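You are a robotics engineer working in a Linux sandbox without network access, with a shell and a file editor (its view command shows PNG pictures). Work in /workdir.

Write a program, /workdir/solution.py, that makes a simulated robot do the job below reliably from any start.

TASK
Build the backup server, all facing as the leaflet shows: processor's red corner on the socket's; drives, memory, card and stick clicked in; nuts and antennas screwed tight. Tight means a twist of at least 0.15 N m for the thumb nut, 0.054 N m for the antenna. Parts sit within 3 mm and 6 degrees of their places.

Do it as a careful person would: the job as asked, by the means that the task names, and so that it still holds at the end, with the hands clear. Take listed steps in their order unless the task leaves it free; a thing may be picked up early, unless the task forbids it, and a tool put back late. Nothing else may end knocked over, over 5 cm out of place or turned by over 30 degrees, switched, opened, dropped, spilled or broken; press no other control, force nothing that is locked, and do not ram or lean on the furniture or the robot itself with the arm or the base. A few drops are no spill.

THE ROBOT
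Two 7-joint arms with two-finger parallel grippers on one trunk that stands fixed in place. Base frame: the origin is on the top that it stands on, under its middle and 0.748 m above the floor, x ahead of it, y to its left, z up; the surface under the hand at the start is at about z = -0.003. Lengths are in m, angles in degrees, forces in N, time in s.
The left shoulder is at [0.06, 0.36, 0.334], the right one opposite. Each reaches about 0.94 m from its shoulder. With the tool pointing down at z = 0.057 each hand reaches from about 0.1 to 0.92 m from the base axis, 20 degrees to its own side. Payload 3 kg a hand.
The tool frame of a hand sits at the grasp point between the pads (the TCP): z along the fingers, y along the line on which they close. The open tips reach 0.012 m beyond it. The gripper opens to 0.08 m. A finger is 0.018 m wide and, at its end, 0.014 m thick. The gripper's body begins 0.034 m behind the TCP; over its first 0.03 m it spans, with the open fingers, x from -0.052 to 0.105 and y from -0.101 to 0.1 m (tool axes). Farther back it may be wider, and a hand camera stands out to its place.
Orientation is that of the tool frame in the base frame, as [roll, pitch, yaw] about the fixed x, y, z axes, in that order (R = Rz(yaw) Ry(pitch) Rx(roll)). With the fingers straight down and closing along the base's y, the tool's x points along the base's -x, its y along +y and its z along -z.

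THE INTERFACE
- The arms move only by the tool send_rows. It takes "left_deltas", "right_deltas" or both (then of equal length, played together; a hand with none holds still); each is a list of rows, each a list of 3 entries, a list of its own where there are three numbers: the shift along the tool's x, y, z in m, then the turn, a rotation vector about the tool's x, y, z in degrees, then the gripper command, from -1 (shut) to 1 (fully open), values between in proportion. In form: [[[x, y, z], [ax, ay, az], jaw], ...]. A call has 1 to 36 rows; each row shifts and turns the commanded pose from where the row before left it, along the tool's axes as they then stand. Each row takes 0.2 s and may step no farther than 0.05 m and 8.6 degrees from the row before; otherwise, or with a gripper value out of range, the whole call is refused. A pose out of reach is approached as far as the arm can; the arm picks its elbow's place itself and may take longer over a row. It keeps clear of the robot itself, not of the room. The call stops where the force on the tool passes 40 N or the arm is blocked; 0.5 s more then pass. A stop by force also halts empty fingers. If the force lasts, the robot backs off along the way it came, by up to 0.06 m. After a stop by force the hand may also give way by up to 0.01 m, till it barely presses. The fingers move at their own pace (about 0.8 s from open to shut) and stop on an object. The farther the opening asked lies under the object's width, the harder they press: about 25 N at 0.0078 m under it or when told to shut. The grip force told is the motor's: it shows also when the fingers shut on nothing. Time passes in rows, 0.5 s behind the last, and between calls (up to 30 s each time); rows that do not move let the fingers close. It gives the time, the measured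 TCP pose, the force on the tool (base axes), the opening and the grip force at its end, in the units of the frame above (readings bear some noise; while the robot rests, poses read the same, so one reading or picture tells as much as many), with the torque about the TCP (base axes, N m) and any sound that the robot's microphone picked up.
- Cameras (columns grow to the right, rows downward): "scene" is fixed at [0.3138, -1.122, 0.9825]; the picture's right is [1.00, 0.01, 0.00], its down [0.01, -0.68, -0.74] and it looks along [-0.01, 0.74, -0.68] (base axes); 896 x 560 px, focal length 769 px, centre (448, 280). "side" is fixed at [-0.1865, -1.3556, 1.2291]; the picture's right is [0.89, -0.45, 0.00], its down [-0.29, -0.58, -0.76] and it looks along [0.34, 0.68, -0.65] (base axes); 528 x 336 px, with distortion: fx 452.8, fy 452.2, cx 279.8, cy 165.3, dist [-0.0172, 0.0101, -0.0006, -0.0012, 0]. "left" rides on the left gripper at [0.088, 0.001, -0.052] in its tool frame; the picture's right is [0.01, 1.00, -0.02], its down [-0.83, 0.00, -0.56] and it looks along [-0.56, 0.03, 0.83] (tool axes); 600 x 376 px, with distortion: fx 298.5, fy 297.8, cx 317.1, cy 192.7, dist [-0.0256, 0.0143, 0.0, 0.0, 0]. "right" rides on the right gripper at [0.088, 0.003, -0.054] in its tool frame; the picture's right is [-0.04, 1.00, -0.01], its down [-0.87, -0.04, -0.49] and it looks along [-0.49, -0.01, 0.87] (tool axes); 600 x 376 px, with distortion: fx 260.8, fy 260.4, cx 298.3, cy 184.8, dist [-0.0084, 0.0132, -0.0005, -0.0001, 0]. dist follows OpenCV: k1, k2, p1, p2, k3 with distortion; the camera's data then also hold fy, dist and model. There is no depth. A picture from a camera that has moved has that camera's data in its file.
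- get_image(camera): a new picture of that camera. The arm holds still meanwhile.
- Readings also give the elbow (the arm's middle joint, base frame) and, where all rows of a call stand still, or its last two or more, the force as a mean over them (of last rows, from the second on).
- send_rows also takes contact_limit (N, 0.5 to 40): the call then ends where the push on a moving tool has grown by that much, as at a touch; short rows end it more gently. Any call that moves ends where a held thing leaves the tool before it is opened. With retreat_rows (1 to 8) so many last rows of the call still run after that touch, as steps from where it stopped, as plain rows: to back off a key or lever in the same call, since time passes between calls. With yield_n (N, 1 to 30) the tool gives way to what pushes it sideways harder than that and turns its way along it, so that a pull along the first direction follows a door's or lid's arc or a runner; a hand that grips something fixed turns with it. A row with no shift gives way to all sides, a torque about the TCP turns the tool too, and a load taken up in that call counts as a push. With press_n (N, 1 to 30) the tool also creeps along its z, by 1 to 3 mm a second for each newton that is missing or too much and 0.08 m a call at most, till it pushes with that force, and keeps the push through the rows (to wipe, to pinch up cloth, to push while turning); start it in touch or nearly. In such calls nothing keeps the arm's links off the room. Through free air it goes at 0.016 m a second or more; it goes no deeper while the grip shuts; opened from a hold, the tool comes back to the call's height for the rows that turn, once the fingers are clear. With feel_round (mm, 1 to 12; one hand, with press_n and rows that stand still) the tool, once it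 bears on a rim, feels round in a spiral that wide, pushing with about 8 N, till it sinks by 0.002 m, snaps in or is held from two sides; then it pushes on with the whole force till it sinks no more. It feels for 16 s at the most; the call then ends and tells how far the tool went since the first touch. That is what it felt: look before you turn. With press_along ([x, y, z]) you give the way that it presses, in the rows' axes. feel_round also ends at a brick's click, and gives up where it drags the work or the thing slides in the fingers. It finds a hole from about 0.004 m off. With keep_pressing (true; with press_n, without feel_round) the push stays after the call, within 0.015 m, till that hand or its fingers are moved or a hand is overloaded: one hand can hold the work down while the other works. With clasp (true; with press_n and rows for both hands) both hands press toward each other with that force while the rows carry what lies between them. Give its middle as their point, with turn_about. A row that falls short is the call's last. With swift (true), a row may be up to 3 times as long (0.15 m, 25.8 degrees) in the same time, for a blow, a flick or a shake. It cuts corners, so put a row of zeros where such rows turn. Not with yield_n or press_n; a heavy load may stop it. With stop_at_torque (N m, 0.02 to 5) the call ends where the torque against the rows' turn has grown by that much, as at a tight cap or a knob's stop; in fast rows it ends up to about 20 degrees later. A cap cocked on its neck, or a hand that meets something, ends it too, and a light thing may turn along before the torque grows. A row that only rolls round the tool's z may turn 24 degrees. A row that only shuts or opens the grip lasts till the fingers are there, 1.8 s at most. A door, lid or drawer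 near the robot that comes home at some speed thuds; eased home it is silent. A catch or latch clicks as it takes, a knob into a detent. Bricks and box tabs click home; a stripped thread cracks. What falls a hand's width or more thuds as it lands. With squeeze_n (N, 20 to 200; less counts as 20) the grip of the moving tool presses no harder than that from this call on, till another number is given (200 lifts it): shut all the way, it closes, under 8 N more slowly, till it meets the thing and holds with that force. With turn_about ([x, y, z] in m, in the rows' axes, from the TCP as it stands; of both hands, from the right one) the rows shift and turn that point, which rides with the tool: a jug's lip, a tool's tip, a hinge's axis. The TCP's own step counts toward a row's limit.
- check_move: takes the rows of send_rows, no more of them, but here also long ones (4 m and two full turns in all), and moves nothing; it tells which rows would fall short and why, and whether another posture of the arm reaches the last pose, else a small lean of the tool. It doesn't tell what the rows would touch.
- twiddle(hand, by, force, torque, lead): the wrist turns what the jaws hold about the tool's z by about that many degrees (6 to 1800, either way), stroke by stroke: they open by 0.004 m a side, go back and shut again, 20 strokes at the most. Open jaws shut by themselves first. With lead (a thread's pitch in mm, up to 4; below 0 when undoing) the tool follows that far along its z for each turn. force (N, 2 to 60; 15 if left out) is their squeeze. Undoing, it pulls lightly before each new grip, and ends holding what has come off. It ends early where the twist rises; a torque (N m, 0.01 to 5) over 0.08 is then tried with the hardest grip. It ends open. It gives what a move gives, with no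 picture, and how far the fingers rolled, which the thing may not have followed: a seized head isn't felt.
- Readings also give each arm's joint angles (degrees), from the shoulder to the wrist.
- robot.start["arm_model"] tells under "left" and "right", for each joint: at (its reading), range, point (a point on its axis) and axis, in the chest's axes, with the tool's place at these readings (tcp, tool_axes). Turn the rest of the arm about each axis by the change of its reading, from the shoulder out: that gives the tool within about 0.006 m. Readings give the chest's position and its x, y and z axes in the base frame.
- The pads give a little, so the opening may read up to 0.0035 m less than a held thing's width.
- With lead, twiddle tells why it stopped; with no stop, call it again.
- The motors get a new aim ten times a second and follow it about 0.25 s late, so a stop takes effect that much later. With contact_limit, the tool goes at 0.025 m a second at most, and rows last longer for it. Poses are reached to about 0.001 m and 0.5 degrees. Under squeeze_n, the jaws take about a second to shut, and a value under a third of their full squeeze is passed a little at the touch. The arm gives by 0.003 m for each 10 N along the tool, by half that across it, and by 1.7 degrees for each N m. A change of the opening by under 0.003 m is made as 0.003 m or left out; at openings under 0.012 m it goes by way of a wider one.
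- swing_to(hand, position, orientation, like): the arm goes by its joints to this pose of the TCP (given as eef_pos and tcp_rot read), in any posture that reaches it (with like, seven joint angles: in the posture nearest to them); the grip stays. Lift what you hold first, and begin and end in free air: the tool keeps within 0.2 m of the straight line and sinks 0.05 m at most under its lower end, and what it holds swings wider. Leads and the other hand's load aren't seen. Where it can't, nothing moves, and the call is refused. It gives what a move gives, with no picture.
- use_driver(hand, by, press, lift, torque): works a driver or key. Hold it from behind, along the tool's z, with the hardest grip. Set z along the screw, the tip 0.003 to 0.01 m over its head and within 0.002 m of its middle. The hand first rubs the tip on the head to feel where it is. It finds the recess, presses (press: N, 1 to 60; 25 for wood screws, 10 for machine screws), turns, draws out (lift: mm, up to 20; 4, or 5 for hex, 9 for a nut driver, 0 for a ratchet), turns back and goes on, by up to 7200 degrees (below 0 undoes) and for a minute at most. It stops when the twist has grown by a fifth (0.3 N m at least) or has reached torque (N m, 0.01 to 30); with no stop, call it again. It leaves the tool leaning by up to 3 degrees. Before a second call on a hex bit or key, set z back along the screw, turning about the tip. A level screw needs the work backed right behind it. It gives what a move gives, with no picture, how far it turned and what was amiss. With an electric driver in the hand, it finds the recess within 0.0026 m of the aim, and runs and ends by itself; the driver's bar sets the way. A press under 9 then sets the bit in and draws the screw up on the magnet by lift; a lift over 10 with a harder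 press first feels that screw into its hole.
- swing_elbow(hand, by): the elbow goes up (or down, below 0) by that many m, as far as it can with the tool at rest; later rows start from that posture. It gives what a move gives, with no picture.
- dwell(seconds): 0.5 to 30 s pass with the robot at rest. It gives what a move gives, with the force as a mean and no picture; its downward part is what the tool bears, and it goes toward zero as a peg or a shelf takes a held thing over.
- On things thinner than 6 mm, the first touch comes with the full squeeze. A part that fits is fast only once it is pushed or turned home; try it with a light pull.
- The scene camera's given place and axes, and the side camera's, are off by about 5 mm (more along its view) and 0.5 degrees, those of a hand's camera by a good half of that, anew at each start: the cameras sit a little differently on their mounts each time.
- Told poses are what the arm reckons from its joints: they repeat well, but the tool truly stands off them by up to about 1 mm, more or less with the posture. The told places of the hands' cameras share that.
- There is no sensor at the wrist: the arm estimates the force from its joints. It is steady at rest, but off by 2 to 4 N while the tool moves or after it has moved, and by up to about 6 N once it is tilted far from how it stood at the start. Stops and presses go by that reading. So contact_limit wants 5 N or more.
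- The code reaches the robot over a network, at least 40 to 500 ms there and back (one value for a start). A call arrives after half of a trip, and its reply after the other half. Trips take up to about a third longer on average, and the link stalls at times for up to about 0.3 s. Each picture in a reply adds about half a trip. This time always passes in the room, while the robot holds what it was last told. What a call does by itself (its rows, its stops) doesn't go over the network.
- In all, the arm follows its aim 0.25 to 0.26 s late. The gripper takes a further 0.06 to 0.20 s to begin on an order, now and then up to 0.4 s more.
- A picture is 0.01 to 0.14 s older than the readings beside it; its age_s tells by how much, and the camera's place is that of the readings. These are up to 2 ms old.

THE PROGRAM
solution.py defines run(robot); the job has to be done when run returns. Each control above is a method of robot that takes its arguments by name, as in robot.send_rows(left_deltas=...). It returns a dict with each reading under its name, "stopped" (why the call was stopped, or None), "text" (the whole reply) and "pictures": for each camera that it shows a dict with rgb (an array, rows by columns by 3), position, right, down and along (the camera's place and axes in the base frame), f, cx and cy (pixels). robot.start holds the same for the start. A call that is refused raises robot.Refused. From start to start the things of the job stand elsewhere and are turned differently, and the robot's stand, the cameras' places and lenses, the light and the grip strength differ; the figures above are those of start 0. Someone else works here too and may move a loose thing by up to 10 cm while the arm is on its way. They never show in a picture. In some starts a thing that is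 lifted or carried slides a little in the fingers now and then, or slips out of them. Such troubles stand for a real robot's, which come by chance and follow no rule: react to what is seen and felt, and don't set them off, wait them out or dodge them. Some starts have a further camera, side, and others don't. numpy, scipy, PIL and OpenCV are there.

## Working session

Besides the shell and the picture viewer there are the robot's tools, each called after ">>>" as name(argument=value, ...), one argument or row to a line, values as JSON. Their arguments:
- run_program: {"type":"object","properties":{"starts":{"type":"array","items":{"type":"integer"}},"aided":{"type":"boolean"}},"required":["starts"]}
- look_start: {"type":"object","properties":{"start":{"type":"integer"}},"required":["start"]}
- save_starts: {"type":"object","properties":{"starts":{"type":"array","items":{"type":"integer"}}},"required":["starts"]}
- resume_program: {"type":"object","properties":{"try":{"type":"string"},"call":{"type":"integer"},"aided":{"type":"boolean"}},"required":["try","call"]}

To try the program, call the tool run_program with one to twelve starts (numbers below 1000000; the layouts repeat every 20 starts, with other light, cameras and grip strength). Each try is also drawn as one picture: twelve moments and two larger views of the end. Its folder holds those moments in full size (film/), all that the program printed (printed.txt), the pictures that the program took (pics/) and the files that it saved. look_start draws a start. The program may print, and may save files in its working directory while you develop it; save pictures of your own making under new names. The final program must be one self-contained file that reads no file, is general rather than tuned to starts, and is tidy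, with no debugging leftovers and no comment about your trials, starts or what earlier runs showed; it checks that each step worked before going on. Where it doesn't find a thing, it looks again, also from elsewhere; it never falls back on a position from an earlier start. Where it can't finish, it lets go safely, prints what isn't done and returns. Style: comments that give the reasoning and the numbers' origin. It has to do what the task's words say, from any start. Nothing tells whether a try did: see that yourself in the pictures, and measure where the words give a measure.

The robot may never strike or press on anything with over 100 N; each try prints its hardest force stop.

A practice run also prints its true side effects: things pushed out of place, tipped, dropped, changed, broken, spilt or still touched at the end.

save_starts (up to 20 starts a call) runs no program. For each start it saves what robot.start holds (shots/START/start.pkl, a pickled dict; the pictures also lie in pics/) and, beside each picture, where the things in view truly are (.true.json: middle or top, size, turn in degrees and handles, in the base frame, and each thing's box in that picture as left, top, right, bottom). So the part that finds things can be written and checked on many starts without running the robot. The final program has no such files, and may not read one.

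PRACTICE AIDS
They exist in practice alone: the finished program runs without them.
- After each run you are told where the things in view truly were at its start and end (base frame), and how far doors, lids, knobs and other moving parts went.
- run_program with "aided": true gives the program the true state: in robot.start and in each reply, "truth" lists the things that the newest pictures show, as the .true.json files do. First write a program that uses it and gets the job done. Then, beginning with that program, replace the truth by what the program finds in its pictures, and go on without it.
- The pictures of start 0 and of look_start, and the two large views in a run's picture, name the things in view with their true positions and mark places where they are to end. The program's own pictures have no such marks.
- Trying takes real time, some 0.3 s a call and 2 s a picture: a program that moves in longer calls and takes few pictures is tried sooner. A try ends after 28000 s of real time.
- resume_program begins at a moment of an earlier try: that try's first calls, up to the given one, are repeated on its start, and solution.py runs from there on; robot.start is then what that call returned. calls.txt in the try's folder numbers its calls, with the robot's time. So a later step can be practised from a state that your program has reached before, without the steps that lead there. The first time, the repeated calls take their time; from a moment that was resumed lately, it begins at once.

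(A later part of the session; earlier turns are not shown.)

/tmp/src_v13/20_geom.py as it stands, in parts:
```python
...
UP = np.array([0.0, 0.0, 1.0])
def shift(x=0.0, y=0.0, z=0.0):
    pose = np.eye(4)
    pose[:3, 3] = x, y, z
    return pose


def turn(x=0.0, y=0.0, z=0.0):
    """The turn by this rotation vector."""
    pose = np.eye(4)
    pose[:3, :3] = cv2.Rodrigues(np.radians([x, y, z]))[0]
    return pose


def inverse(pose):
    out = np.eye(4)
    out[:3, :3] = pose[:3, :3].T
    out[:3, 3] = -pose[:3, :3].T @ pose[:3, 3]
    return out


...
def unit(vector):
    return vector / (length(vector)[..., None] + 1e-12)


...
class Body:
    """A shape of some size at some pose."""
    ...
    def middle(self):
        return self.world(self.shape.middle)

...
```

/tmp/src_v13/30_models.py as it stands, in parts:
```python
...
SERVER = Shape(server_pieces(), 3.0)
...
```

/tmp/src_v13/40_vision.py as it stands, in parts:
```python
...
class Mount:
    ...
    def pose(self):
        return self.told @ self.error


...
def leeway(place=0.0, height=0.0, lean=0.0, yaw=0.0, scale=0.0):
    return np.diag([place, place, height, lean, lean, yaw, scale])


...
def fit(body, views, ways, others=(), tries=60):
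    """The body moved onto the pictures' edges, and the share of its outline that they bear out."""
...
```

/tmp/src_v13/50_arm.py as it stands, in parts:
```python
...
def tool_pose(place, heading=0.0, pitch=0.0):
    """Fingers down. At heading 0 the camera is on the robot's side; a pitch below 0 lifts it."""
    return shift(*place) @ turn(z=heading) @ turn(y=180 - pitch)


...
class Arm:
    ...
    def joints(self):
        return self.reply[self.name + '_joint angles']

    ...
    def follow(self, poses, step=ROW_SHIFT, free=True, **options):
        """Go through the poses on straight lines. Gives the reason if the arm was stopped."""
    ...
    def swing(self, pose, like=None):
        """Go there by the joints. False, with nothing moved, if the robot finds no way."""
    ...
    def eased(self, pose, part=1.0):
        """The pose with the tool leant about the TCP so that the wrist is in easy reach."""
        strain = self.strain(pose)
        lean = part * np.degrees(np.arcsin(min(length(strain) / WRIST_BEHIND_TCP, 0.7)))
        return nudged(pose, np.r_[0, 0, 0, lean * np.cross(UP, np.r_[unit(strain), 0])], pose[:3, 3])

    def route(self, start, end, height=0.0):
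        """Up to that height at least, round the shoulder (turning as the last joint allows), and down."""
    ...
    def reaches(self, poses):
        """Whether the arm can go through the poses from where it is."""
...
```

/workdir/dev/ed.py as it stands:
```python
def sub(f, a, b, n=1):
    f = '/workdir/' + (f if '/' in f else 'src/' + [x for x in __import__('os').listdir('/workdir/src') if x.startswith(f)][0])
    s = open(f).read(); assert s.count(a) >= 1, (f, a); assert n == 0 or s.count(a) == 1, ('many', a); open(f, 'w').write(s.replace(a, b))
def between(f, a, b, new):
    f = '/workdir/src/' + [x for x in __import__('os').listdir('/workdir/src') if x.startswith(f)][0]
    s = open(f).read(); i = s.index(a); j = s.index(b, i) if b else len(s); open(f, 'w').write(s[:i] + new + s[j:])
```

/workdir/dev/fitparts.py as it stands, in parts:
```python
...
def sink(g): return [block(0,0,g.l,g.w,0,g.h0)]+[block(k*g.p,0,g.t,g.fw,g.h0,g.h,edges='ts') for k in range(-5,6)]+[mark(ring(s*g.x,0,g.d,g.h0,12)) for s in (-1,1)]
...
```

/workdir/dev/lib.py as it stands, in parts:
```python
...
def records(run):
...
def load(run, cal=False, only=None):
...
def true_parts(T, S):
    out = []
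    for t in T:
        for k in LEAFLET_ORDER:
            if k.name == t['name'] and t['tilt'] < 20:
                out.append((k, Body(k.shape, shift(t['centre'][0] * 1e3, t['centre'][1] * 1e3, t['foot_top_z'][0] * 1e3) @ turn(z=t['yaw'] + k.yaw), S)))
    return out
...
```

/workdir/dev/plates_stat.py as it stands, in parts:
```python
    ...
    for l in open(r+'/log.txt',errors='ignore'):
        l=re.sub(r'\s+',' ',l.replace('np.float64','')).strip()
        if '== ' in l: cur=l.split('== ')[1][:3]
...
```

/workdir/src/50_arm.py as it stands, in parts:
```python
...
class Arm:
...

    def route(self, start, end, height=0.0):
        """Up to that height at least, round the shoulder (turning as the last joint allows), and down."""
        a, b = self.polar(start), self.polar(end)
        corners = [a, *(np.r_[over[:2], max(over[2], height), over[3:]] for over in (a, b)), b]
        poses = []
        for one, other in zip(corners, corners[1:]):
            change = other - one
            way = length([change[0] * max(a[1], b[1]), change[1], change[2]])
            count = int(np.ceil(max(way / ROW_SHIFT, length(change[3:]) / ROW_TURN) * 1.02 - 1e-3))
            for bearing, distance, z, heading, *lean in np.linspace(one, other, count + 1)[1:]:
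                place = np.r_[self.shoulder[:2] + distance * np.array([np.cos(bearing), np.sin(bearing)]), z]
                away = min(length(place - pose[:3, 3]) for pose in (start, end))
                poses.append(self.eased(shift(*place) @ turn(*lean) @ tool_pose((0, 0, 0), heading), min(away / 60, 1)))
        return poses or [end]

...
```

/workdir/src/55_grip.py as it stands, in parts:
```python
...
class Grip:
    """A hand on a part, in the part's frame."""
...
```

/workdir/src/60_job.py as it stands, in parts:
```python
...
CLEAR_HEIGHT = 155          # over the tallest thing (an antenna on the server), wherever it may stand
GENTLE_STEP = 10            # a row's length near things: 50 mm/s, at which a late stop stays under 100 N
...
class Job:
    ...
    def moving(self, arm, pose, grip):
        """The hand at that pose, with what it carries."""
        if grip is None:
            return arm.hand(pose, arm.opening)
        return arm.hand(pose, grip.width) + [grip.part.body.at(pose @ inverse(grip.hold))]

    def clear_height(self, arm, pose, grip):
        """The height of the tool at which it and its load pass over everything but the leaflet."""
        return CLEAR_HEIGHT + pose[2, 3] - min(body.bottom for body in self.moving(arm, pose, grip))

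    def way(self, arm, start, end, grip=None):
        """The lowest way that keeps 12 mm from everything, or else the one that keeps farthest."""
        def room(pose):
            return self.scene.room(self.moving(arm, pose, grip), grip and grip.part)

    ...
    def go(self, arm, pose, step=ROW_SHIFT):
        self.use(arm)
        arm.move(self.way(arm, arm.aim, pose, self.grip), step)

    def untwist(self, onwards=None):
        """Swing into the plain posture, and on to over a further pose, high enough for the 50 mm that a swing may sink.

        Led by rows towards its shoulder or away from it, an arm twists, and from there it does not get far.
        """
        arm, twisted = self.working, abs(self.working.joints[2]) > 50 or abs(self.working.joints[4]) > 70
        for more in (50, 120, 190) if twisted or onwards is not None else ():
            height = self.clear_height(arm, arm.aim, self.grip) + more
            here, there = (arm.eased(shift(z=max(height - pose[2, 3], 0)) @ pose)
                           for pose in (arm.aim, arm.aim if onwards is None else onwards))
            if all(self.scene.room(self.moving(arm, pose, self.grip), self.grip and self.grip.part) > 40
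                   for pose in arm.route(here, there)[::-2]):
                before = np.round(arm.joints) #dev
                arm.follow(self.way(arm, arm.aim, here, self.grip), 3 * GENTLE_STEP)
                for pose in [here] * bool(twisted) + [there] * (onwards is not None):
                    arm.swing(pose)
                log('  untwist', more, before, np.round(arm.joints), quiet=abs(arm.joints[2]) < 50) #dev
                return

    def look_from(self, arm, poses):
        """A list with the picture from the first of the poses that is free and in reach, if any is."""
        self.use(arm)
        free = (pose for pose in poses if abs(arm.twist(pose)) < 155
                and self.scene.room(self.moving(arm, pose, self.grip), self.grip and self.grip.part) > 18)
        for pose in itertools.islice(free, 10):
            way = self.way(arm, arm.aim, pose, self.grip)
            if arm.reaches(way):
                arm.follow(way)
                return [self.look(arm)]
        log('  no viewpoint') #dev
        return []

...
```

```bash
cd /workdir && sed -n 1,130p src/48_scene.py; grep -n "SHOULDER\|TRUNK\|PALM\|^CAMERA" src/30_models.py
```

```text
# ---------------------------------------------------------------------------------------------
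# What is known of the things on the table
# ---------------------------------------------------------------------------------------------

class Part:
    def __init__(self, kind):
        self.kind = kind
        self.body = None            # None while it is not found
        self.first = None           # its body in the first pictures
        self.last_seen = None       # its place when it was lost
        self.seat = None            # its pose on the server, once it has entered its seat
        self.home = False
        self.turned = 0             # how far it has been screwed on
        self.thread = 0             # and how far it runs freely
        self.passed_over = 0        # how often no hand got at it
        self.trust = 0.0            # in the way that it faces, once it has been taken
        self.doubted = 0            # how often it was not clearly seen in its seat
        self.tried = []             # each (arm, hold) that has been chosen for it
        self.missed = []            # where the fingertips were when a grasp failed
        self.dragged = []           # the places that it has been drawn towards
        self.refuted = []           # the places where a closer look or a grasp did not find it

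    @property
    def was_lost(self):
        return self.last_seen is not None

    def sits_at(self, place):
        return self.seat is not None and length(self.seat[:2, 3] / self.body.scale - place) < 8

    def lose(self):
        self.last_seen, self.body, self.seat, self.trust = self.body.middle, None, None, 0.0

    def refute(self):
        self.refuted.append(self.body.middle)
        self.lose()

    def odds(self, place):
        """0 to 1: how far a place is to be believed. Few things bounce or roll farther than 100 mm."""
        near = np.interp(length((place - self.last_seen)[:2]), (80, 220), (1, 0.8)) if self.was_lost else 1
        return near * 0.8 ** sum(length(place - other) < 12 for other in self.refuted)


class Scene:
    def __init__(self, shoulders):
        self.server = self.first_server = self.ground = None
        self.table = -np.inf        # its height
        self.fixed = [Body(TRUNK, np.eye(4))] + [Body(COLUMN, shift(*shoulder)) for shoulder in shoulders]
        self.other_hand = []        # while it holds out a part
        self.parts = [Part(kind) for kind in PLAINEST_FIRST for _ in kind.places]
        self.first_backdrops, self.holders = [], []
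        self.set_down = []          # the open places used so far; one may have been on a mat's edge

    def bodies(self, *but):
        found = [part.body for part in self.parts if part not in but] + [self.server] + self.fixed + self.other_hand
        return [body for body in found if body is not None and body not in but]

    def room(self, bodies, but=None):
        """The least gap to anything. Fingers and parts may go down to the table, the rest stays over the holders."""
        heights = [one.bottom - self.table - (HOLDER_TOP if one.shape in (PALM, CAMERA) else -4) for one in bodies]
        return min(heights + [one.gap(other) for one in bodies for other in self.bodies(but)])

    def open_place(self, shoulder, but):
        """A place in easy reach that is far from all things. The floor looks like the table, so it is well inside."""
        grid = level((200, 480, -400, 400), self.table + 15, 10)
        to_border = cv2.distanceTransform(np.uint8(self.ground > 0), cv2.DIST_L2, 3) * MAP_STEP
        rooms = [read_map(to_border, WORK_AREA, grid), 200 - abs(length((grid - shoulder)[..., :2]) - 500),
                 *(body.distance(grid) for body in self.bodies(but)), *(body.distance(grid) - 10 for body in self.holders),
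                 *(length(grid - place) + 25 for place in self.set_down[-2:])]
        self.set_down.append(grid.reshape(-1, 3)[np.min(rooms, axis=0).argmax()])
        return self.set_down[-1][:2]

    def seat(self, kind, place, angle):
        return shift(*np.r_[place, kind.floor] * self.server.scale) @ turn(z=kind.yaw + angle)

    def free_places(self, kind):
        return [place for place in kind.places if not any(part.kind is kind and part.sits_at(place) for part in self.parts)]

    def put_server(self, server):
        self.server = server
        for part in self.parts:
            if part.seat is not None:
                part.body = part.body.at(server.pose @ part.seat)

    def support(self, view, held):
        """The share of the outlines of the server and the parts in it that the picture bears out."""
        bodies = [self.server] + [part.body for part in self.parts if part.home]
        edges = [edges for body in bodies for edges in edges_of(body, [view], self.bodies(body, held), 3)]
        return best_step(edges, leeway(0.3, 0.1), 3, 10)[1] if edges else 0.0

    def settled(self, body):
        """The body laid level, and on the table, a mat or the pedestal if it is near one of these."""
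        axes = body.pose[:3, :3].T
        upmost = max([*axes, *-axes], key=lambda axis: axis[2])
        body = body.spun(np.degrees(np.arccos(min(upmost[2], 1))), unit(np.cross(upmost, UP)))
        over = min(body.bottom - self.table - np.array([0, MAT, PEDESTAL]) * body.scale, key=abs)
        return body.at(shift(z=-over * (abs(over) < 5)) @ body.pose)

    def measure(self, body, views, others, doubt, aslant=False):
        """The fit of a part that is some `doubt` mm off. Even if it may lie aslant, level is likelier."""
        yaw = 75 * doubt / body.shape.radius
        starts, fits = [body], []
        if aslant:
            for lean in (7, 3):     # its top is what showed its colour, so that stays in place
                top = shift(*body.middle[:2], body.corners[:, 2].max())
                body, score = fit(body, views, leeway_about(top, body, (doubt, doubt, 3, lean, lean, yaw)), others, 100)
            starts, fits = starts + [body], [(body, score - 0.08)]
        return best(fits + [fit(self.settled(start), views, leeway(doubt, 0.4, 0, yaw), others) for start in starts])

    def credit(self, kind, body, views, known):
        """A factor for the share of a part's outline that shows."""
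        if kind is PROCESSOR and lean_of(body.pose) < 140:      # pedestal and socket are squares, too
            return np.interp(front_shown(kind, body, views, known), (-0.3, 0.1), (0.6, 1))
        black_on_dark = kind.colour == 'black' and self.server.hides(body.middle[None], -1e4 * UP)[0]
        return 1.3 if black_on_dark else 1.0

    def search(self, kind, views, area, known, attitudes):
        """Parts of that kind that rest level in the area, apart from the known bodies, as (body, merit).

        Colour proposes them, and their edges have to bear them out.
        """
        scale, floors = self.server.scale, [0, MAT] + [PEDESTAL] * (kind is PROCESSOR)
        margin = 6 if kind is CELL else -1                          # any bluish edge could pass for the cell
        weight, proposed, found = read_map(self.ground, WORK_AREA, level(area, 0)), [], []
        for floor, attitude in itertools.product(floors, attitudes):
            depths = kind.depths if lean_of(attitude) < 45 else (3 if kind.tight else 1,)
            body = resting(kind, scale, attitude, self.table + floor * scale)
            proposed += guesses(body, kind.colour, depths, views, area, weight)
        free = (guess for guess in sorted(proposed, key=lambda guess: -guess[1]) if stands_free(guess[0], known, margin))
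        for body, contrast in itertools.islice(free, (4 + 2 * len(kind.places)) * len(floors)):
147:PALM = Shape([Piece(oblong(0, 0, 62, 206, -105), oblong(0, 0, 38, 200, -34)), block(-36, 0, 34, 44, -82, -43.5),
149:CAMERA = Shape([block(0, 0, 28, 28, -26, 2), block(0, 45, 10, 62, -20, -8)])
152:TRUNK = Shape([rod(0, 0, 126, 126, 0, 90), block(-12, 0, 200, 66, 80, 118),
```

```bash
cd /workdir && cat dev/ed.py dev/build.sh dev/final.sh; grep -h "untwist\|NO SWING" runs/04[0-6]_*/log.txt runs/03[5-9]_*/log.txt 2>/dev/null | awk '{print $2, $3}' | sed 's/SWING.*/SWING/' | sort | uniq -c; grep -H "^[0-9]* *untwist\|NO SWING\|TIGHT WAY" runs/04[0-6]_*/log.txt runs/03[5-9]_*/log.txt | sed 's/  */ /g' | cut -c1-170 | head -40; grep -n "fell short" -B4 -A3 runs/044_start184/log.txt | sed 's/  */ /g;s/np.float64//g' | cut -c1-150 | head -50; sed -n 833,840p runs/046_start246/calls.txt | cut -c1-150
```

```text
def sub(f, a, b, n=1):
    f = '/workdir/' + (f if '/' in f else 'src/' + [x for x in __import__('os').listdir('/workdir/src') if x.startswith(f)][0])
    s = open(f).read(); assert s.count(a) >= 1, (f, a); assert n == 0 or s.count(a) == 1, ('many', a); open(f, 'w').write(s.replace(a, b))
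def between(f, a, b, new):
    f = '/workdir/src/' + [x for x in __import__('os').listdir('/workdir/src') if x.startswith(f)][0]
    s = open(f).read(); i = s.index(a); j = s.index(b, i) if b else len(s); open(f, 'w').write(s[:i] + new + s[j:])
#!/bin/bash
cd /workdir/dev; cat ../src/*.py "$@" > ../solution.py; python3 -m py_compile ../solution.py
#!/bin/bash
cd /workdir; cat src/*.py | grep -v '#dev$' | python3 -c "
import sys, re
sys.stdout.write(re.sub(r'\n{2,}(?=# -{20,}\n# \w)', '\n\n\n', sys.stdin.read()))" > solution.py; python3 -m py_compile solution.py; python3 dev/names.py
     23 NO SWING
    207 untwist 120
    162 untwist 190
    288 untwist 50
runs/040_start185/log.txt:265 untwist 50 [ 50. 6. -9. 156. 122. 39. 21.] [105. -32. -59. 160. 82. 5. 58.]
runs/040_start185/log.txt:820 untwist 120 [-43. -30. 121. 143. -61. 34. -36.] [ 28. -17. 50. 145. -55. 54. -59.]
runs/040_start192/log.txt:248 untwist 50 [ 120. -78. -100. 158. -50. -13. -147.] [ 118. -84. -88. 163. 0. -12. -190.]
runs/041_start202/log.txt:675 NO SWING [ 13. -61. -57. 142. -48. 85. 42.]
runs/041_start202/log.txt:698 untwist 50 [ 65. -21. -24. 151. 82. 34. -25.] [109. -51. -70. 159. 11. 4. 23.]
runs/041_start211/log.txt:265 NO SWING [-57. 40. 131. 137. -30. 74. -24.]
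runs/041_start211/log.txt:265 untwist 190 [ 4. 25. 52. 149. -52. 25. -13.] [-57. 40. 131. 137. -30. 74. -24.]
runs/041_start215/log.txt:361 untwist 50 [ -21. 31. 64. 147. -56. 18. -186.] [ 127. -28. -76. 149. -33. 31. -200.]
runs/042_start211/log.txt:183 NO SWING [-56. 40. 131. 137. -30. 74. -24.]
runs/042_start211/log.txt:183 untwist 190 [ 3. 25. 53. 148. -52. 25. -13.] [-56. 40. 131. 137. -30. 74. -24.]
runs/044_start211/log.txt:184 NO SWING [-56. 40. 131. 137. -31. 75. -24.]
runs/044_start211/log.txt:184 untwist 190 [ 5. 26. 51. 148. -54. 24. -12.] [-56. 40. 131. 137. -31. 75. -24.]
runs/046_start245/log.txt:761 untwist 120 [ 75. 19. 6. 140. -82. 63. -24.] [ 27. -15. 53. 144. -60. 59. -54.]
runs/046_start246/log.txt:899 NO SWING [ -31. -95. 94. 165. 44. 96. -109.]
runs/046_start246/log.txt:1189 NO SWING [ -31. -95. 94. 165. 44. 96. -109.]
runs/046_start246/log.txt:1479 NO SWING [ -31. -95. 94. 165. 44. 96. -109.]
runs/046_start258/log.txt:256 untwist 50 [ 40. 4. -10. 159. 102. 44. 23.] [ 83. -33. -53. 166. 59. 21. 65.]
runs/035_start122/log.txt:359 NO SWING [ 13. -61. -57. 142. -48. 85. 42.]
runs/035_start130/log.txt:609 NO SWING [ 105. 44. -130. 161. 39. 92. 1.]
runs/035_start130/log.txt:609 untwist 50 [ 87. -14. -116. 167. 5. 36. 27.] [ 105. 44. -130. 161. 39. 92. 1.]
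runs/035_start133/log.txt:115 NO SWING [-74. 45. 115. 156. -38. 58. -93.]
runs/035_start133/log.txt:115 untwist 50 [-34. 33. 63. 156. -56. 28. -87.] [-74. 45. 115. 156. -38. 58. -93.]
runs/035_start137/log.txt:1669 NO SWING [ -11. 32. 76. 97. -32. 77. -100.]
runs/035_start137/log.txt:1669 untwist 120 [ -4. 43. 63. 108. -45. 59. -92.] [ -11. 32. 76. 97. -32. 77. -100.]
runs/037_start140/log.txt:288 NO SWING [-66. 75. 114. 158. 18. -3. 22.]
runs/037_start140/log.txt:288 untwist 190 [-62. 84. 95. 162. 12. -8. 8.] [-66. 75. 114. 158. 18. -3. 22.]
runs/038_start142/log.txt:884 NO SWING [-29. 26. 108. 133. -29. 59. -83.]
runs/038_start142/log.txt:884 untwist 120 [ 18. 34. 51. 136. -52. 33. -68.] [-29. 26. 108. 133. -29. 59. -83.]
runs/038_start142/log.txt:895 TIGHT WAY -8.0 2.7
runs/038_start143/log.txt:249 untwist 50 [ 120. -84. -97. 161. -30. -13. -176.] [ 119. -86. -93. 162. -15. -13. -188.]
runs/038_start144/log.txt:659 NO SWING [ 13. -62. -57. 142. -48. 85. 42.]
runs/038_start147/log.txt:1131 NO SWING [ 9. -24. 39. 151. 80. 37. -97.]
runs/038_start147/log.txt:1134 NO SWING [ 10. -25. 40. 151. 77. 35. -92.]
runs/038_start147/log.txt:1139 NO SWING [ 11. -26. 44. 153. 72. 32. -82.]
runs/038_start147/log.txt:1143 NO SWING [ 13. -27. 43. 154. 68. 30. -76.]
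runs/038_start147/log.txt:1375 TIGHT WAY -0.1 12
runs/038_start151/log.txt:718 untwist 50 [ -24. 34. -30. 146. 98. 106. -174.] [ 21. -53. -75. 160. 64. 45. -136.]
runs/038_start151/log.txt:872 untwist 50 [ 64. -40. -126. 149. 76. 60. -80.] [ 18. -41. -74. 159. 74. 53. -54.]
runs/038_start151/log.txt:978 NO SWING [-52. 44. 129. 137. -34. 77. -21.]
runs/038_start151/log.txt:978 untwist 190 [ -4. 30. 59. 148. -60. 29. -8.] [-52. 44. 129. 137. -34. 77. -21.]
45-~194 server 1 [ 0.1 -0.4 0.1 0. 0. -0. ] [(0.72), (0.72)]
46-~196 held 0.79 0.8 [ 0.4 0.6 -0.2 2. -0.3 0. ] [ 0.2 -0.2 -0.8] y0 t0
47-~196 server 2 [ 0.2 0.1 -0. 0. 0. -0.1] [(0.62), (0.62)]
48-201 sunk -0.0
49:203 TROUBLE the hand fell short
50-205 == memory module [362. 53. 59.] 343s
51-~207 held 0.82 0.83 [ 0.1 0.7 0.2 1.8 -0.3 0. ] [-0.5 0.3 -0.8] y0 t0
52-~207 server 1 [-0. -0.1 -0. -0. -0. 0.2] [(0.72), (0.72)]
53-~209 held 0.8 0.81 [ 0.1 0.8 0.1 1.9 -0.2 -0. ] [-0.2 0.3 -0.1] y0 t0
54-~209 server 2 [ 0.1 0. 0. 0. 0. -0. ] [(0.64), (0.64)]
55-214 sunk -0.3
56:216 TROUBLE the hand fell short
57-218 open place [ 440. -140. 14.]
58-224 == memory module [ 441. -139. 15.] 384s
59-~224 option (21, (16.2)) right w 63 lean 0 along 0
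--
85-330 pick (369, (4.9)) right w 44 lean 30 [ 22.5 -13.8 22.3 29.6 -110.4 -110.4]
86-336 located 2 [-0. -0.1 -0.2 -0. 0.1 0. ] 0.66 0.27 90 [ 0.5 -0.2 0.3] y-69 t90 [0.75, 0.0]
87-~339 pre 0.72 [ 0.5 -0.2 0.3] y-69 t90
88-~341 width 43.5 44.5 31.0 [0.4 1.5 0.8]
89:343 TROUBLE the hand fell short
90-346 == network card [ 250. -365. 21.] 598s
91-~348 untwist 50 [-112. -50. 96. 162. 64. 95. 8.] [-16. -28. -19. 164. 18. 86. 55.]
92-351 meeting 5 [ -8. -1.2 38.5 0. 170. 0. ] [362.4 3.5 300.5 -44.7 0.3 -30.6]
833 1803.8 s send_rows
834 1810.5 s send_rows
835 1811.7 s send_rows
836 1814.3 s send_rows
837 1815.5 s send_rows
838 1816.8 s send_rows
839 1818.0 s send_rows
840 1818.6 s check_move
```

```bash
cd /workdir && cat > dev/exp_stuck.py <<'E'

def log(*a, quiet=False): print(*a)
def run(robot):
    arm = Arm(robot, 'right'); arm.opening = 0
    print(arm.pose[:3, 3], arm.joints)
    start = arm.aim
    out = unit(np.r_[(start[:3, 3] - arm.shoulder)[:2], 0])
    for a in (0, 45, -45):
        for far in (40, 80, 110):
            res = []
            for up in (-30, 0, 40, 80, 150):
                goal = shift(*far * (turn(z=a)[:3, :3] @ out) + up * UP) @ start
                res.append((up, int(arm.reaches(arm.route(start, goal))), int(arm.reaches(arm.route(start, arm.eased(goal))))))
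            print(a, far, res)
    print('swing in place', arm.swing(start), arm.joints)
    goal = arm.eased(shift(*80 * out + 60 * UP) @ start)
    print(arm.follow(arm.route(arm.aim, goal)), arm.pose[:3, 3], arm.joints, arm.reply['text'][:600])
    print('swing', arm.swing(goal), arm.joints)
E
bash dev/build.sh exp_stuck.py; python3 - <<'E'
exec(open('/workdir/dev/lib.py').read())
R = [r for r in records('/workdir/runs/046_start246') if isinstance(r[2], dict)]
for n in (805, 836, 838):
    t = R[n][2]['text']; print(n, [l for l in t.split('\n') if not l.startswith(('left', 'right', 'chest', 'time'))][:4].__repr__()[:700]); print([k for k in R[n][2]])
E
sed -n 145,162p src/30_models.py
```

```text
805 []
['stopped', 'text', 'time', 'left_eef_pos', 'left_tcp_rot', 'left_force', 'left_ft_torque', 'left_gripper_width', 'left_grasp_force', 'left_joint angles', 'left_elbow', 'left hand out of reach, approached as far as the arm can', 'right_eef_pos', 'right_tcp_rot', 'right_force', 'right_ft_torque', 'right_gripper_width', 'right_grasp_force', 'right_joint angles', 'right_elbow', "left joints allow a turn about the tool's z of", 'chest position', 'chest axes', 'truth', 'pictures']
836 []
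['stopped', 'text', 'time', 'left_eef_pos', 'left_tcp_rot', 'left_force', 'left_ft_torque', 'left_gripper_width', 'left_grasp_force', 'left_joint angles', 'left_elbow', 'right_eef_pos', 'right_tcp_rot', 'right_force', 'right_ft_torque', 'right_gripper_width', 'right_grasp_force', 'right_joint angles', 'right_elbow', 'right hand out of reach, approached as far as the arm can', "right joints allow a turn about the tool's z of", 'chest position', 'chest axes', 'truth', 'pictures']
838 []
['stopped', 'text', 'time', 'left_eef_pos', 'left_tcp_rot', 'left_force', 'left_ft_torque', 'left_gripper_width', 'left_grasp_force', 'left_joint angles', 'left_elbow', 'right_eef_pos', 'right_tcp_rot', 'right_force', 'right_ft_torque', 'right_gripper_width', 'right_grasp_force', 'right_joint angles', 'right_elbow', 'right hand out of reach, approached as far as the arm can', "right joints allow a turn about the tool's z of", 'chest position', 'chest axes', 'truth', 'pictures']
FINGER = Shape([block(0, 7, 18, 14, -6, TIP), Piece(oblong(0, 20, 21, 12, -22), oblong(0, 10, 18, 8, -6)),
                block(0, 20, 27, 28, -36, -24)])
PALM = Shape([Piece(oblong(0, 0, 62, 206, -105), oblong(0, 0, 38, 200, -34)), block(-36, 0, 34, 44, -82, -43.5),
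              rod(0, 0, 96, 96, -270, -105), block(0, 0, 40, 190, -150, -105)])
CAMERA = Shape([block(0, 0, 28, 28, -26, 2), block(0, 45, 10, 62, -20, -8)])
COLUMN = Shape([rod(0, 0, 160, 160, -340, 60)])         # under a shoulder; the robot keeps the hands off it
# The trunk's foot, plate and pole, with the 8 mm at which the arms begin to swerve.
TRUNK = Shape([rod(0, 0, 126, 126, 0, 90), block(-12, 0, 200, 66, 80, 118),
               block(0, 0, 50, 50, 0, 500, at=shift(z=100) @ turn(y=-14))])
```

>>> resume_program(
  try="046_start246",
  call=839,
)

```text
start 246: the program ran to its end; ended at 1873 s after 94 calls; force stops 0; side effects: server stick is still touched; picture: runs/047_start246/film.png
truly, at the start (base frame, m): backup server middle [0.297, 0.071, 0.04], turned 152.0 degrees; coin cell middle [0.235, 0.314, 0.017], turned -14.0 degrees; processor middle [0.31, 0.268, 0.018], turned -11.0 degrees; heat sink middle [0.391, 0.401, 0.021], turned -95.0 degrees; cooling fan middle [0.483, 0.393, 0.012], turned -95.0 degrees; hard drive middle [0.22, -0.206, 0.058], turned -2.0 degrees; hard drive middle [0.254, -0.209, 0.058], turned -5.0 degrees; hard drive middle [0.288, -0.21, 0.058], turned -6.0 degrees; hard drive middle [0.378, -0.204, 0.058], turned -6.0 degrees; memory module middle [0.259, 0.419, 0.023], turned 85.0 degrees; memory module middle [0.291, 0.418, 0.023], turned 87.0 degrees; network card middle [0.194, -0.332, 0.031], turned 175.0 degrees; boot stick middle [0.25, -0.336, 0.033], turned 82.0 degrees; thumb nut middle [0.35, 0.224, 0.015], turned -136.0 degrees; antenna middle [0.431, -0.235, 0.058], turned -85.0 degrees; thumb nut middle [0.44, 0.226, 0.015], turned 21.0 degrees
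truly, at the end (base frame, m): backup server middle [0.297, 0.071, 0.04], turned 153.0 degrees; coin cell middle [0.331, 0.111, 0.03], turned 151.0 degrees; processor middle [0.389, 0.065, 0.024], turned 153.0 degrees; heat sink middle [0.39, 0.065, 0.042], turned -27.0 degrees; cooling fan middle [0.391, 0.065, 0.062], turned -28.0 degrees; hard drive middle [0.191, 0.13, 0.072], turned 153.0 degrees; hard drive middle [0.217, 0.117, 0.072], turned 153.0 degrees; hard drive middle [0.288, -0.209, 0.058], turned -6.0 degrees; hard drive middle [0.378, -0.204, 0.058], turned -6.0 degrees; memory module middle [0.347, -0.017, 0.036], turned -27.0 degrees; memory module middle [0.361, 0.01, 0.036], turned -27.0 degrees; network card middle [0.288, 0.03, 0.045], turned 152.0 degrees; boot stick middle [0.321, -0.331, 0.223], turned 85.0 degrees; thumb nut middle [0.356, 0.082, 0.077], turned -140.0 degrees; antenna middle [0.159, 0.064, 0.08], turned 86.0 degrees; thumb nut middle [0.422, 0.048, 0.076], turned 146.0 degrees
[ 249.2 -335.4  187.5] [-31.2, -95.2, 93.9, 165.0, 44.5, 96.5, -108.7]
0 40 [(-30, 0, 0), (0, 0, 0), (40, 0, 0), (80, 0, 0), (150, 0, 0)]
0 80 [(-30, 0, 0), (0, 0, 0), (40, 0, 0), (80, 0, 0), (150, 0, 0)]
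0 110 [(-30, 0, 0), (0, 0, 0), (40, 0, 0), (80, 0, 0), (150, 0, 0)]
45 40 [(-30, 0, 0), (0, 0, 0), (40, 0, 0), (80, 0, 0), (150, 0, 0)]
45 80 [(-30, 0, 0), (0, 0, 0), (40, 0, 0), (80, 0, 0), (150, 0, 0)]
45 110 [(-30, 0, 0), (0, 0, 0), (40, 0, 0), (80, 0, 0), (150, 0, 0)]
-45 40 [(-30, 0, 0), (0, 0, 0), (40, 0, 0), (80, 0, 0), (150, 0, 0)]
-45 80 [(-30, 0, 0), (0, 0, 0), (40, 0, 0), (80, 0, 0), (150, 0, 0)]
-45 110 [(-30, 0, 0), (0, 0, 0), (40, 0, 0), (80, 0, 0), (150, 0, 0)]
swing in place True [34.8, -21.5, -1.0, 168.0, -27.1, 79.7, -37.5]
None [ 329.4 -325.5  248.3] [31.5, -17.0, -2.7, 153.0, -29.9, 87.8, -44.7] time: 1870.7
left_eef_pos: [0.2598, 0.69, 0.3402]
left_tcp_rot: [-179.9, 0.0, -120.0]
left_force: [-0.6, 2.0, -2.1]
left_ft_torque: [-0.02, -0.54, -0.02]
left_gripper_width: 0.0258
left_grasp_force: 0.0
left_joint angles: [12.9, -61.3, -57.0, 142.3, -47.5, 84.9, 41.9]
left_elbow: [-0.1741, 0.485, 0.525]
right_eef_pos: [0.3294, -0.3255, 0.2483]
right_tcp_rot: [158.4, -46.9, -83.2]
right_force: [-2.6, 1.9, 2.2]
right_ft_torque: [0.01, -0.44, 0.23]
right_gripper_width: 0.0072
right_grasp_force: 39.9
right_joint angles: [31.5, -17.0, -2.7, 153.0, -29.9, 87.8, -44.7]
right_elbow: [0.0511, -0.37, 0.
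swing True [10.9, -18.4, 18.2, 153.9, -26.1, 84.6, -49.0]
```

```bash
cd /workdir && python3 - <<'E'
exec(open('dev/ed.py').read())
between('60', '    def untwist(self', '    def look_from(', '''    def untwist(self, onwards=None):
        """Swing into the plain posture, and on to over a further pose, high enough for the 50 mm that a swing may sink.

        Led by rows towards its shoulder or away from it, an arm twists, and from there it does not get far.
        Right beside the shoulder there is no room to swing, so from there the hand goes outwards, too.
        """
        arm, twisted = self.working, abs(self.working.joints[2]) > 50 or abs(self.working.joints[4]) > 70
        for farther, more in itertools.product((0, 60, 110), (50, 120, 190)) if twisted or onwards is not None else ():
            height = self.clear_height(arm, arm.aim, self.grip) + more
            here, there = (arm.raised(pose, height, farther) for pose in (arm.aim, arm.aim if onwards is None else onwards))
            if all(self.scene.room(self.moving(arm, pose, self.grip), self.grip and self.grip.part) > 40
                   for pose in arm.route(here, there)[::-2]):
                before = np.round(arm.joints) #dev
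                arm.follow(self.way(arm, arm.aim, here, self.grip), 3 * GENTLE_STEP)
                got = arm.pose[2, 3] - here[2, 3] #dev
                if twisted and not arm.swing(here) and arm.pose[2, 3] > CLEAR_HEIGHT:
                    arm.swing(arm.pose)                         # it is caught at the trunk on its way up
                if onwards is not None:
                    arm.swing(there)
                log('  untwist', farther, more, round(got), before, np.round(arm.joints), quiet=abs(arm.joints[2]) < 50 and not farther) #dev
                return
        if twisted or onwards is not None: log('  NO UNTWIST', twisted, arm.pose[:3, 3].round()) #dev

''')
sub('50', '''    def route(self, start, end, height=0.0):''', '''    def raised(self, pose, height, farther):
        """An easy pose over the one given: at that height at least, and that much farther from the shoulder."""
        outwards = unit((pose[:3, 3] - self.shoulder)[:2])
        return self.eased(shift(*farther * outwards, max(height - pose[2, 3], 0)) @ pose)

    def route(self, start, end, height=0.0):''')
E
python3 - <<'E'
exec(open('/workdir/dev/lib.py').read())
R = [r for r in records('/workdir/runs/046_start246') if isinstance(r[2], dict)]
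P, S = pickle.load(open('/workdir/runs/046_start246/cal.pk', 'rb'))[:2]
st = R[833][2]
T = shift(*np.array(st['right_eef_pos']) * 1000); T[:3, :3] = Rotation.from_euler('xyz', st['right_tcp_rot'], degrees=True).as_matrix()
truth = {}
for n in range(780, 836):
    for t in R[n][2].get('truth') or []:
        if 'centre' in t and n < 833: truth[t['name'], tuple(np.round(t['centre'], 2))] = t
parts = true_parts(list(truth.values()), S)
print([(k.name, b.middle.round()) for k, b in parts])
open('/workdir/dev/exp_stuck.py', 'w').write('''
def log(*a, quiet=False): print(*a)
def run(robot):
    job = Job(robot); scene = job.scene; arm = job.working = job.arms[1]; arm.opening = 0
    scene.server = Body(SERVER, np.array(%r), %r); scene.table = scene.server.pose[2, 3]
    for name, pose in %r:
        part = next((p for p in scene.parts if p.kind.name == name and p.body is None), None)
        if part: part.body = Body(part.kind.shape, np.array(pose), scene.server.scale)
    part = next(p for p in scene.parts if p.kind.name == 'boot stick')
    job.grip = Grip(arm, part, inverse(part.body.pose) @ np.array(%r), 25 * UP, 7.6, 20, 0)
    for farther in (0, 60, 110):
        print(farther, [round(scene.room(job.moving(arm, arm.raised(arm.aim, job.clear_height(arm, arm.aim, job.grip) + more, farther), job.grip), part)) for more in (50, 120, 190)])
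    job.untwist()
    print(arm.pose[:3, 3], arm.joints)
    job.go(arm, tool_pose((460, -80, 260), -20))
    print(arm.pose[:3, 3], arm.joints)
''' % (P.tolist(), float(S), [(k.name, b.pose.tolist()) for k, b in parts], T.tolist()))
print(fit(parts[0][1], [], leeway(1, 1, 1, 1), []))
E
bash dev/build.sh exp_stuck.py
```

```text
[('coin cell', array([331., 111.,  30.])), ('processor', array([389.,  65.,  24.])), ('heat sink', array([390.,  65.,  40.])), ('cooling fan', array([391.,  65.,  61.])), ('hard drive', array([191., 130.,  72.])), ('hard drive', array([217., 117.,  72.])), ('hard drive', array([ 288., -209.,   57.])), ('hard drive', array([ 378., -204.,   57.])), ('memory module', array([347., -17.,  36.])), ('memory module', array([361.,  10.,  36.])), ('network card', array([287.,  31.,  45.])), ('boot stick', array([ 250., -336.,   32.])), ('thumb nut', array([356.,  82.,  77.])), ('antenna', array([159.,  64.,  80.])), ('thumb nut', array([422.,  48.,  75.]))]
(<__main__.Body object at 0x7f3d06b95160>, 0.0)
```

>>> resume_program(
  try="046_start246",
  call=839,
)

```text
start 246: the program ran to its end; ended at 1829 s after 5 calls; force stops 0; side effects: server stick is still touched; picture: runs/048_start246/film.png
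truly, at the start (base frame, m): backup server middle [0.297, 0.071, 0.04], turned 152.0 degrees; coin cell middle [0.235, 0.314, 0.017], turned -14.0 degrees; processor middle [0.31, 0.268, 0.018], turned -11.0 degrees; heat sink middle [0.391, 0.401, 0.021], turned -95.0 degrees; cooling fan middle [0.483, 0.393, 0.012], turned -95.0 degrees; hard drive middle [0.22, -0.206, 0.058], turned -2.0 degrees; hard drive middle [0.254, -0.209, 0.058], turned -5.0 degrees; hard drive middle [0.288, -0.21, 0.058], turned -6.0 degrees; hard drive middle [0.378, -0.204, 0.058], turned -6.0 degrees; memory module middle [0.259, 0.419, 0.023], turned 85.0 degrees; memory module middle [0.291, 0.418, 0.023], turned 87.0 degrees; network card middle [0.194, -0.332, 0.031], turned 175.0 degrees; boot stick middle [0.25, -0.336, 0.033], turned 82.0 degrees; thumb nut middle [0.35, 0.224, 0.015], turned -136.0 degrees; antenna middle [0.431, -0.235, 0.058], turned -85.0 degrees; thumb nut middle [0.44, 0.226, 0.015], turned 21.0 degrees
truly, at the end (base frame, m): backup server middle [0.297, 0.071, 0.04], turned 153.0 degrees; coin cell middle [0.331, 0.111, 0.03], turned 151.0 degrees; heat sink middle [0.39, 0.065, 0.042], turned -27.0 degrees; cooling fan middle [0.391, 0.065, 0.062], turned -28.0 degrees; hard drive middle [0.191, 0.13, 0.072], turned 153.0 degrees; hard drive middle [0.217, 0.117, 0.072], turned 153.0 degrees; hard drive middle [0.288, -0.209, 0.058], turned -6.0 degrees; hard drive middle [0.378, -0.204, 0.058], turned -6.0 degrees; memory module middle [0.347, -0.017, 0.036], turned -27.0 degrees; memory module middle [0.361, 0.01, 0.036], turned -27.0 degrees; network card middle [0.288, 0.03, 0.045], turned 152.0 degrees; boot stick middle [0.475, -0.086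, 0.238], turned -20.0 degrees; thumb nut middle [0.356, 0.082, 0.077], turned -140.0 degrees; antenna middle [0.159, 0.064, 0.08], turned 86.0 degrees; thumb nut middle [0.422, 0.048, 0.076], turned 146.0 degrees; antenna middle [0.232, 0.026, 0.08], turned -13.0 degrees
0 [35, 34, 34]
60 [45, 44, 44]
110 [34, 42, 82]
  untwist 60 50 -70 [ -31.  -95.   94.  165.   44.   96. -109.] [  5. -24.  26. 157. -22.  85. -53.]
[ 308.3 -327.5  257.4] [5.0, -24.3, 25.5, 156.7, -22.2, 85.4, -52.9]
[460.2 -80.4 260.7] [-1.7, -6.1, 36.4, 135.7, 4.8, 49.2, 51.5]
```

>>> resume_program(
  try="046_start246",
  call=835,
)

```text
start 246: the program ran to its end; ended at 1824 s after 5 calls; force stops 0; side effects: server stick is still touched; picture: runs/049_start246/film.png
truly, at the start (base frame, m): backup server middle [0.297, 0.071, 0.04], turned 152.0 degrees; coin cell middle [0.235, 0.314, 0.017], turned -14.0 degrees; processor middle [0.31, 0.268, 0.018], turned -11.0 degrees; heat sink middle [0.391, 0.401, 0.021], turned -95.0 degrees; cooling fan middle [0.483, 0.393, 0.012], turned -95.0 degrees; hard drive middle [0.22, -0.206, 0.058], turned -2.0 degrees; hard drive middle [0.254, -0.209, 0.058], turned -5.0 degrees; hard drive middle [0.288, -0.21, 0.058], turned -6.0 degrees; hard drive middle [0.378, -0.204, 0.058], turned -6.0 degrees; memory module middle [0.259, 0.419, 0.023], turned 85.0 degrees; memory module middle [0.291, 0.418, 0.023], turned 87.0 degrees; network card middle [0.194, -0.332, 0.031], turned 175.0 degrees; boot stick middle [0.25, -0.336, 0.033], turned 82.0 degrees; thumb nut middle [0.35, 0.224, 0.015], turned -136.0 degrees; antenna middle [0.431, -0.235, 0.058], turned -85.0 degrees; thumb nut middle [0.44, 0.226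, 0.015], turned 21.0 degrees
truly, at the end (base frame, m): backup server middle [0.297, 0.071, 0.04], turned 153.0 degrees; coin cell middle [0.331, 0.111, 0.03], turned 151.0 degrees; processor middle [0.389, 0.065, 0.024], turned 153.0 degrees; heat sink middle [0.39, 0.065, 0.042], turned -27.0 degrees; cooling fan middle [0.391, 0.065, 0.062], turned -28.0 degrees; hard drive middle [0.191, 0.13, 0.072], turned 153.0 degrees; hard drive middle [0.217, 0.117, 0.072], turned 153.0 degrees; hard drive middle [0.288, -0.209, 0.058], turned -6.0 degrees; hard drive middle [0.378, -0.204, 0.058], turned -6.0 degrees; memory module middle [0.347, -0.017, 0.036], turned -27.0 degrees; memory module middle [0.361, 0.01, 0.036], turned -27.0 degrees; network card middle [0.288, 0.03, 0.045], turned 152.0 degrees; boot stick middle [0.473, -0.085, 0.238], turned -20.0 degrees; thumb nut middle [0.356, 0.082, 0.077], turned -140.0 degrees; antenna middle [0.159, 0.064, 0.08], turned 86.0 degrees; thumb nut middle [0.422, 0.048, 0.076], turned 146.0 degrees
0 [32, 30, 36]
60 [67, 47, 44]
110 [31, 56, 75]
  untwist 60 50 -112 [-23. -85. 112. 174.  76.  78. -93.] [ 16. -36.  13. 164. -23.  76. -48.]
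[ 309.4 -327.5  258.2] [15.5, -35.5, 12.8, 163.9, -22.8, 76.0, -48.2]
[459.1 -79.5 259.8] [7.8, -5.3, 27.1, 135.5, 3.4, 49.6, 52.2]
```

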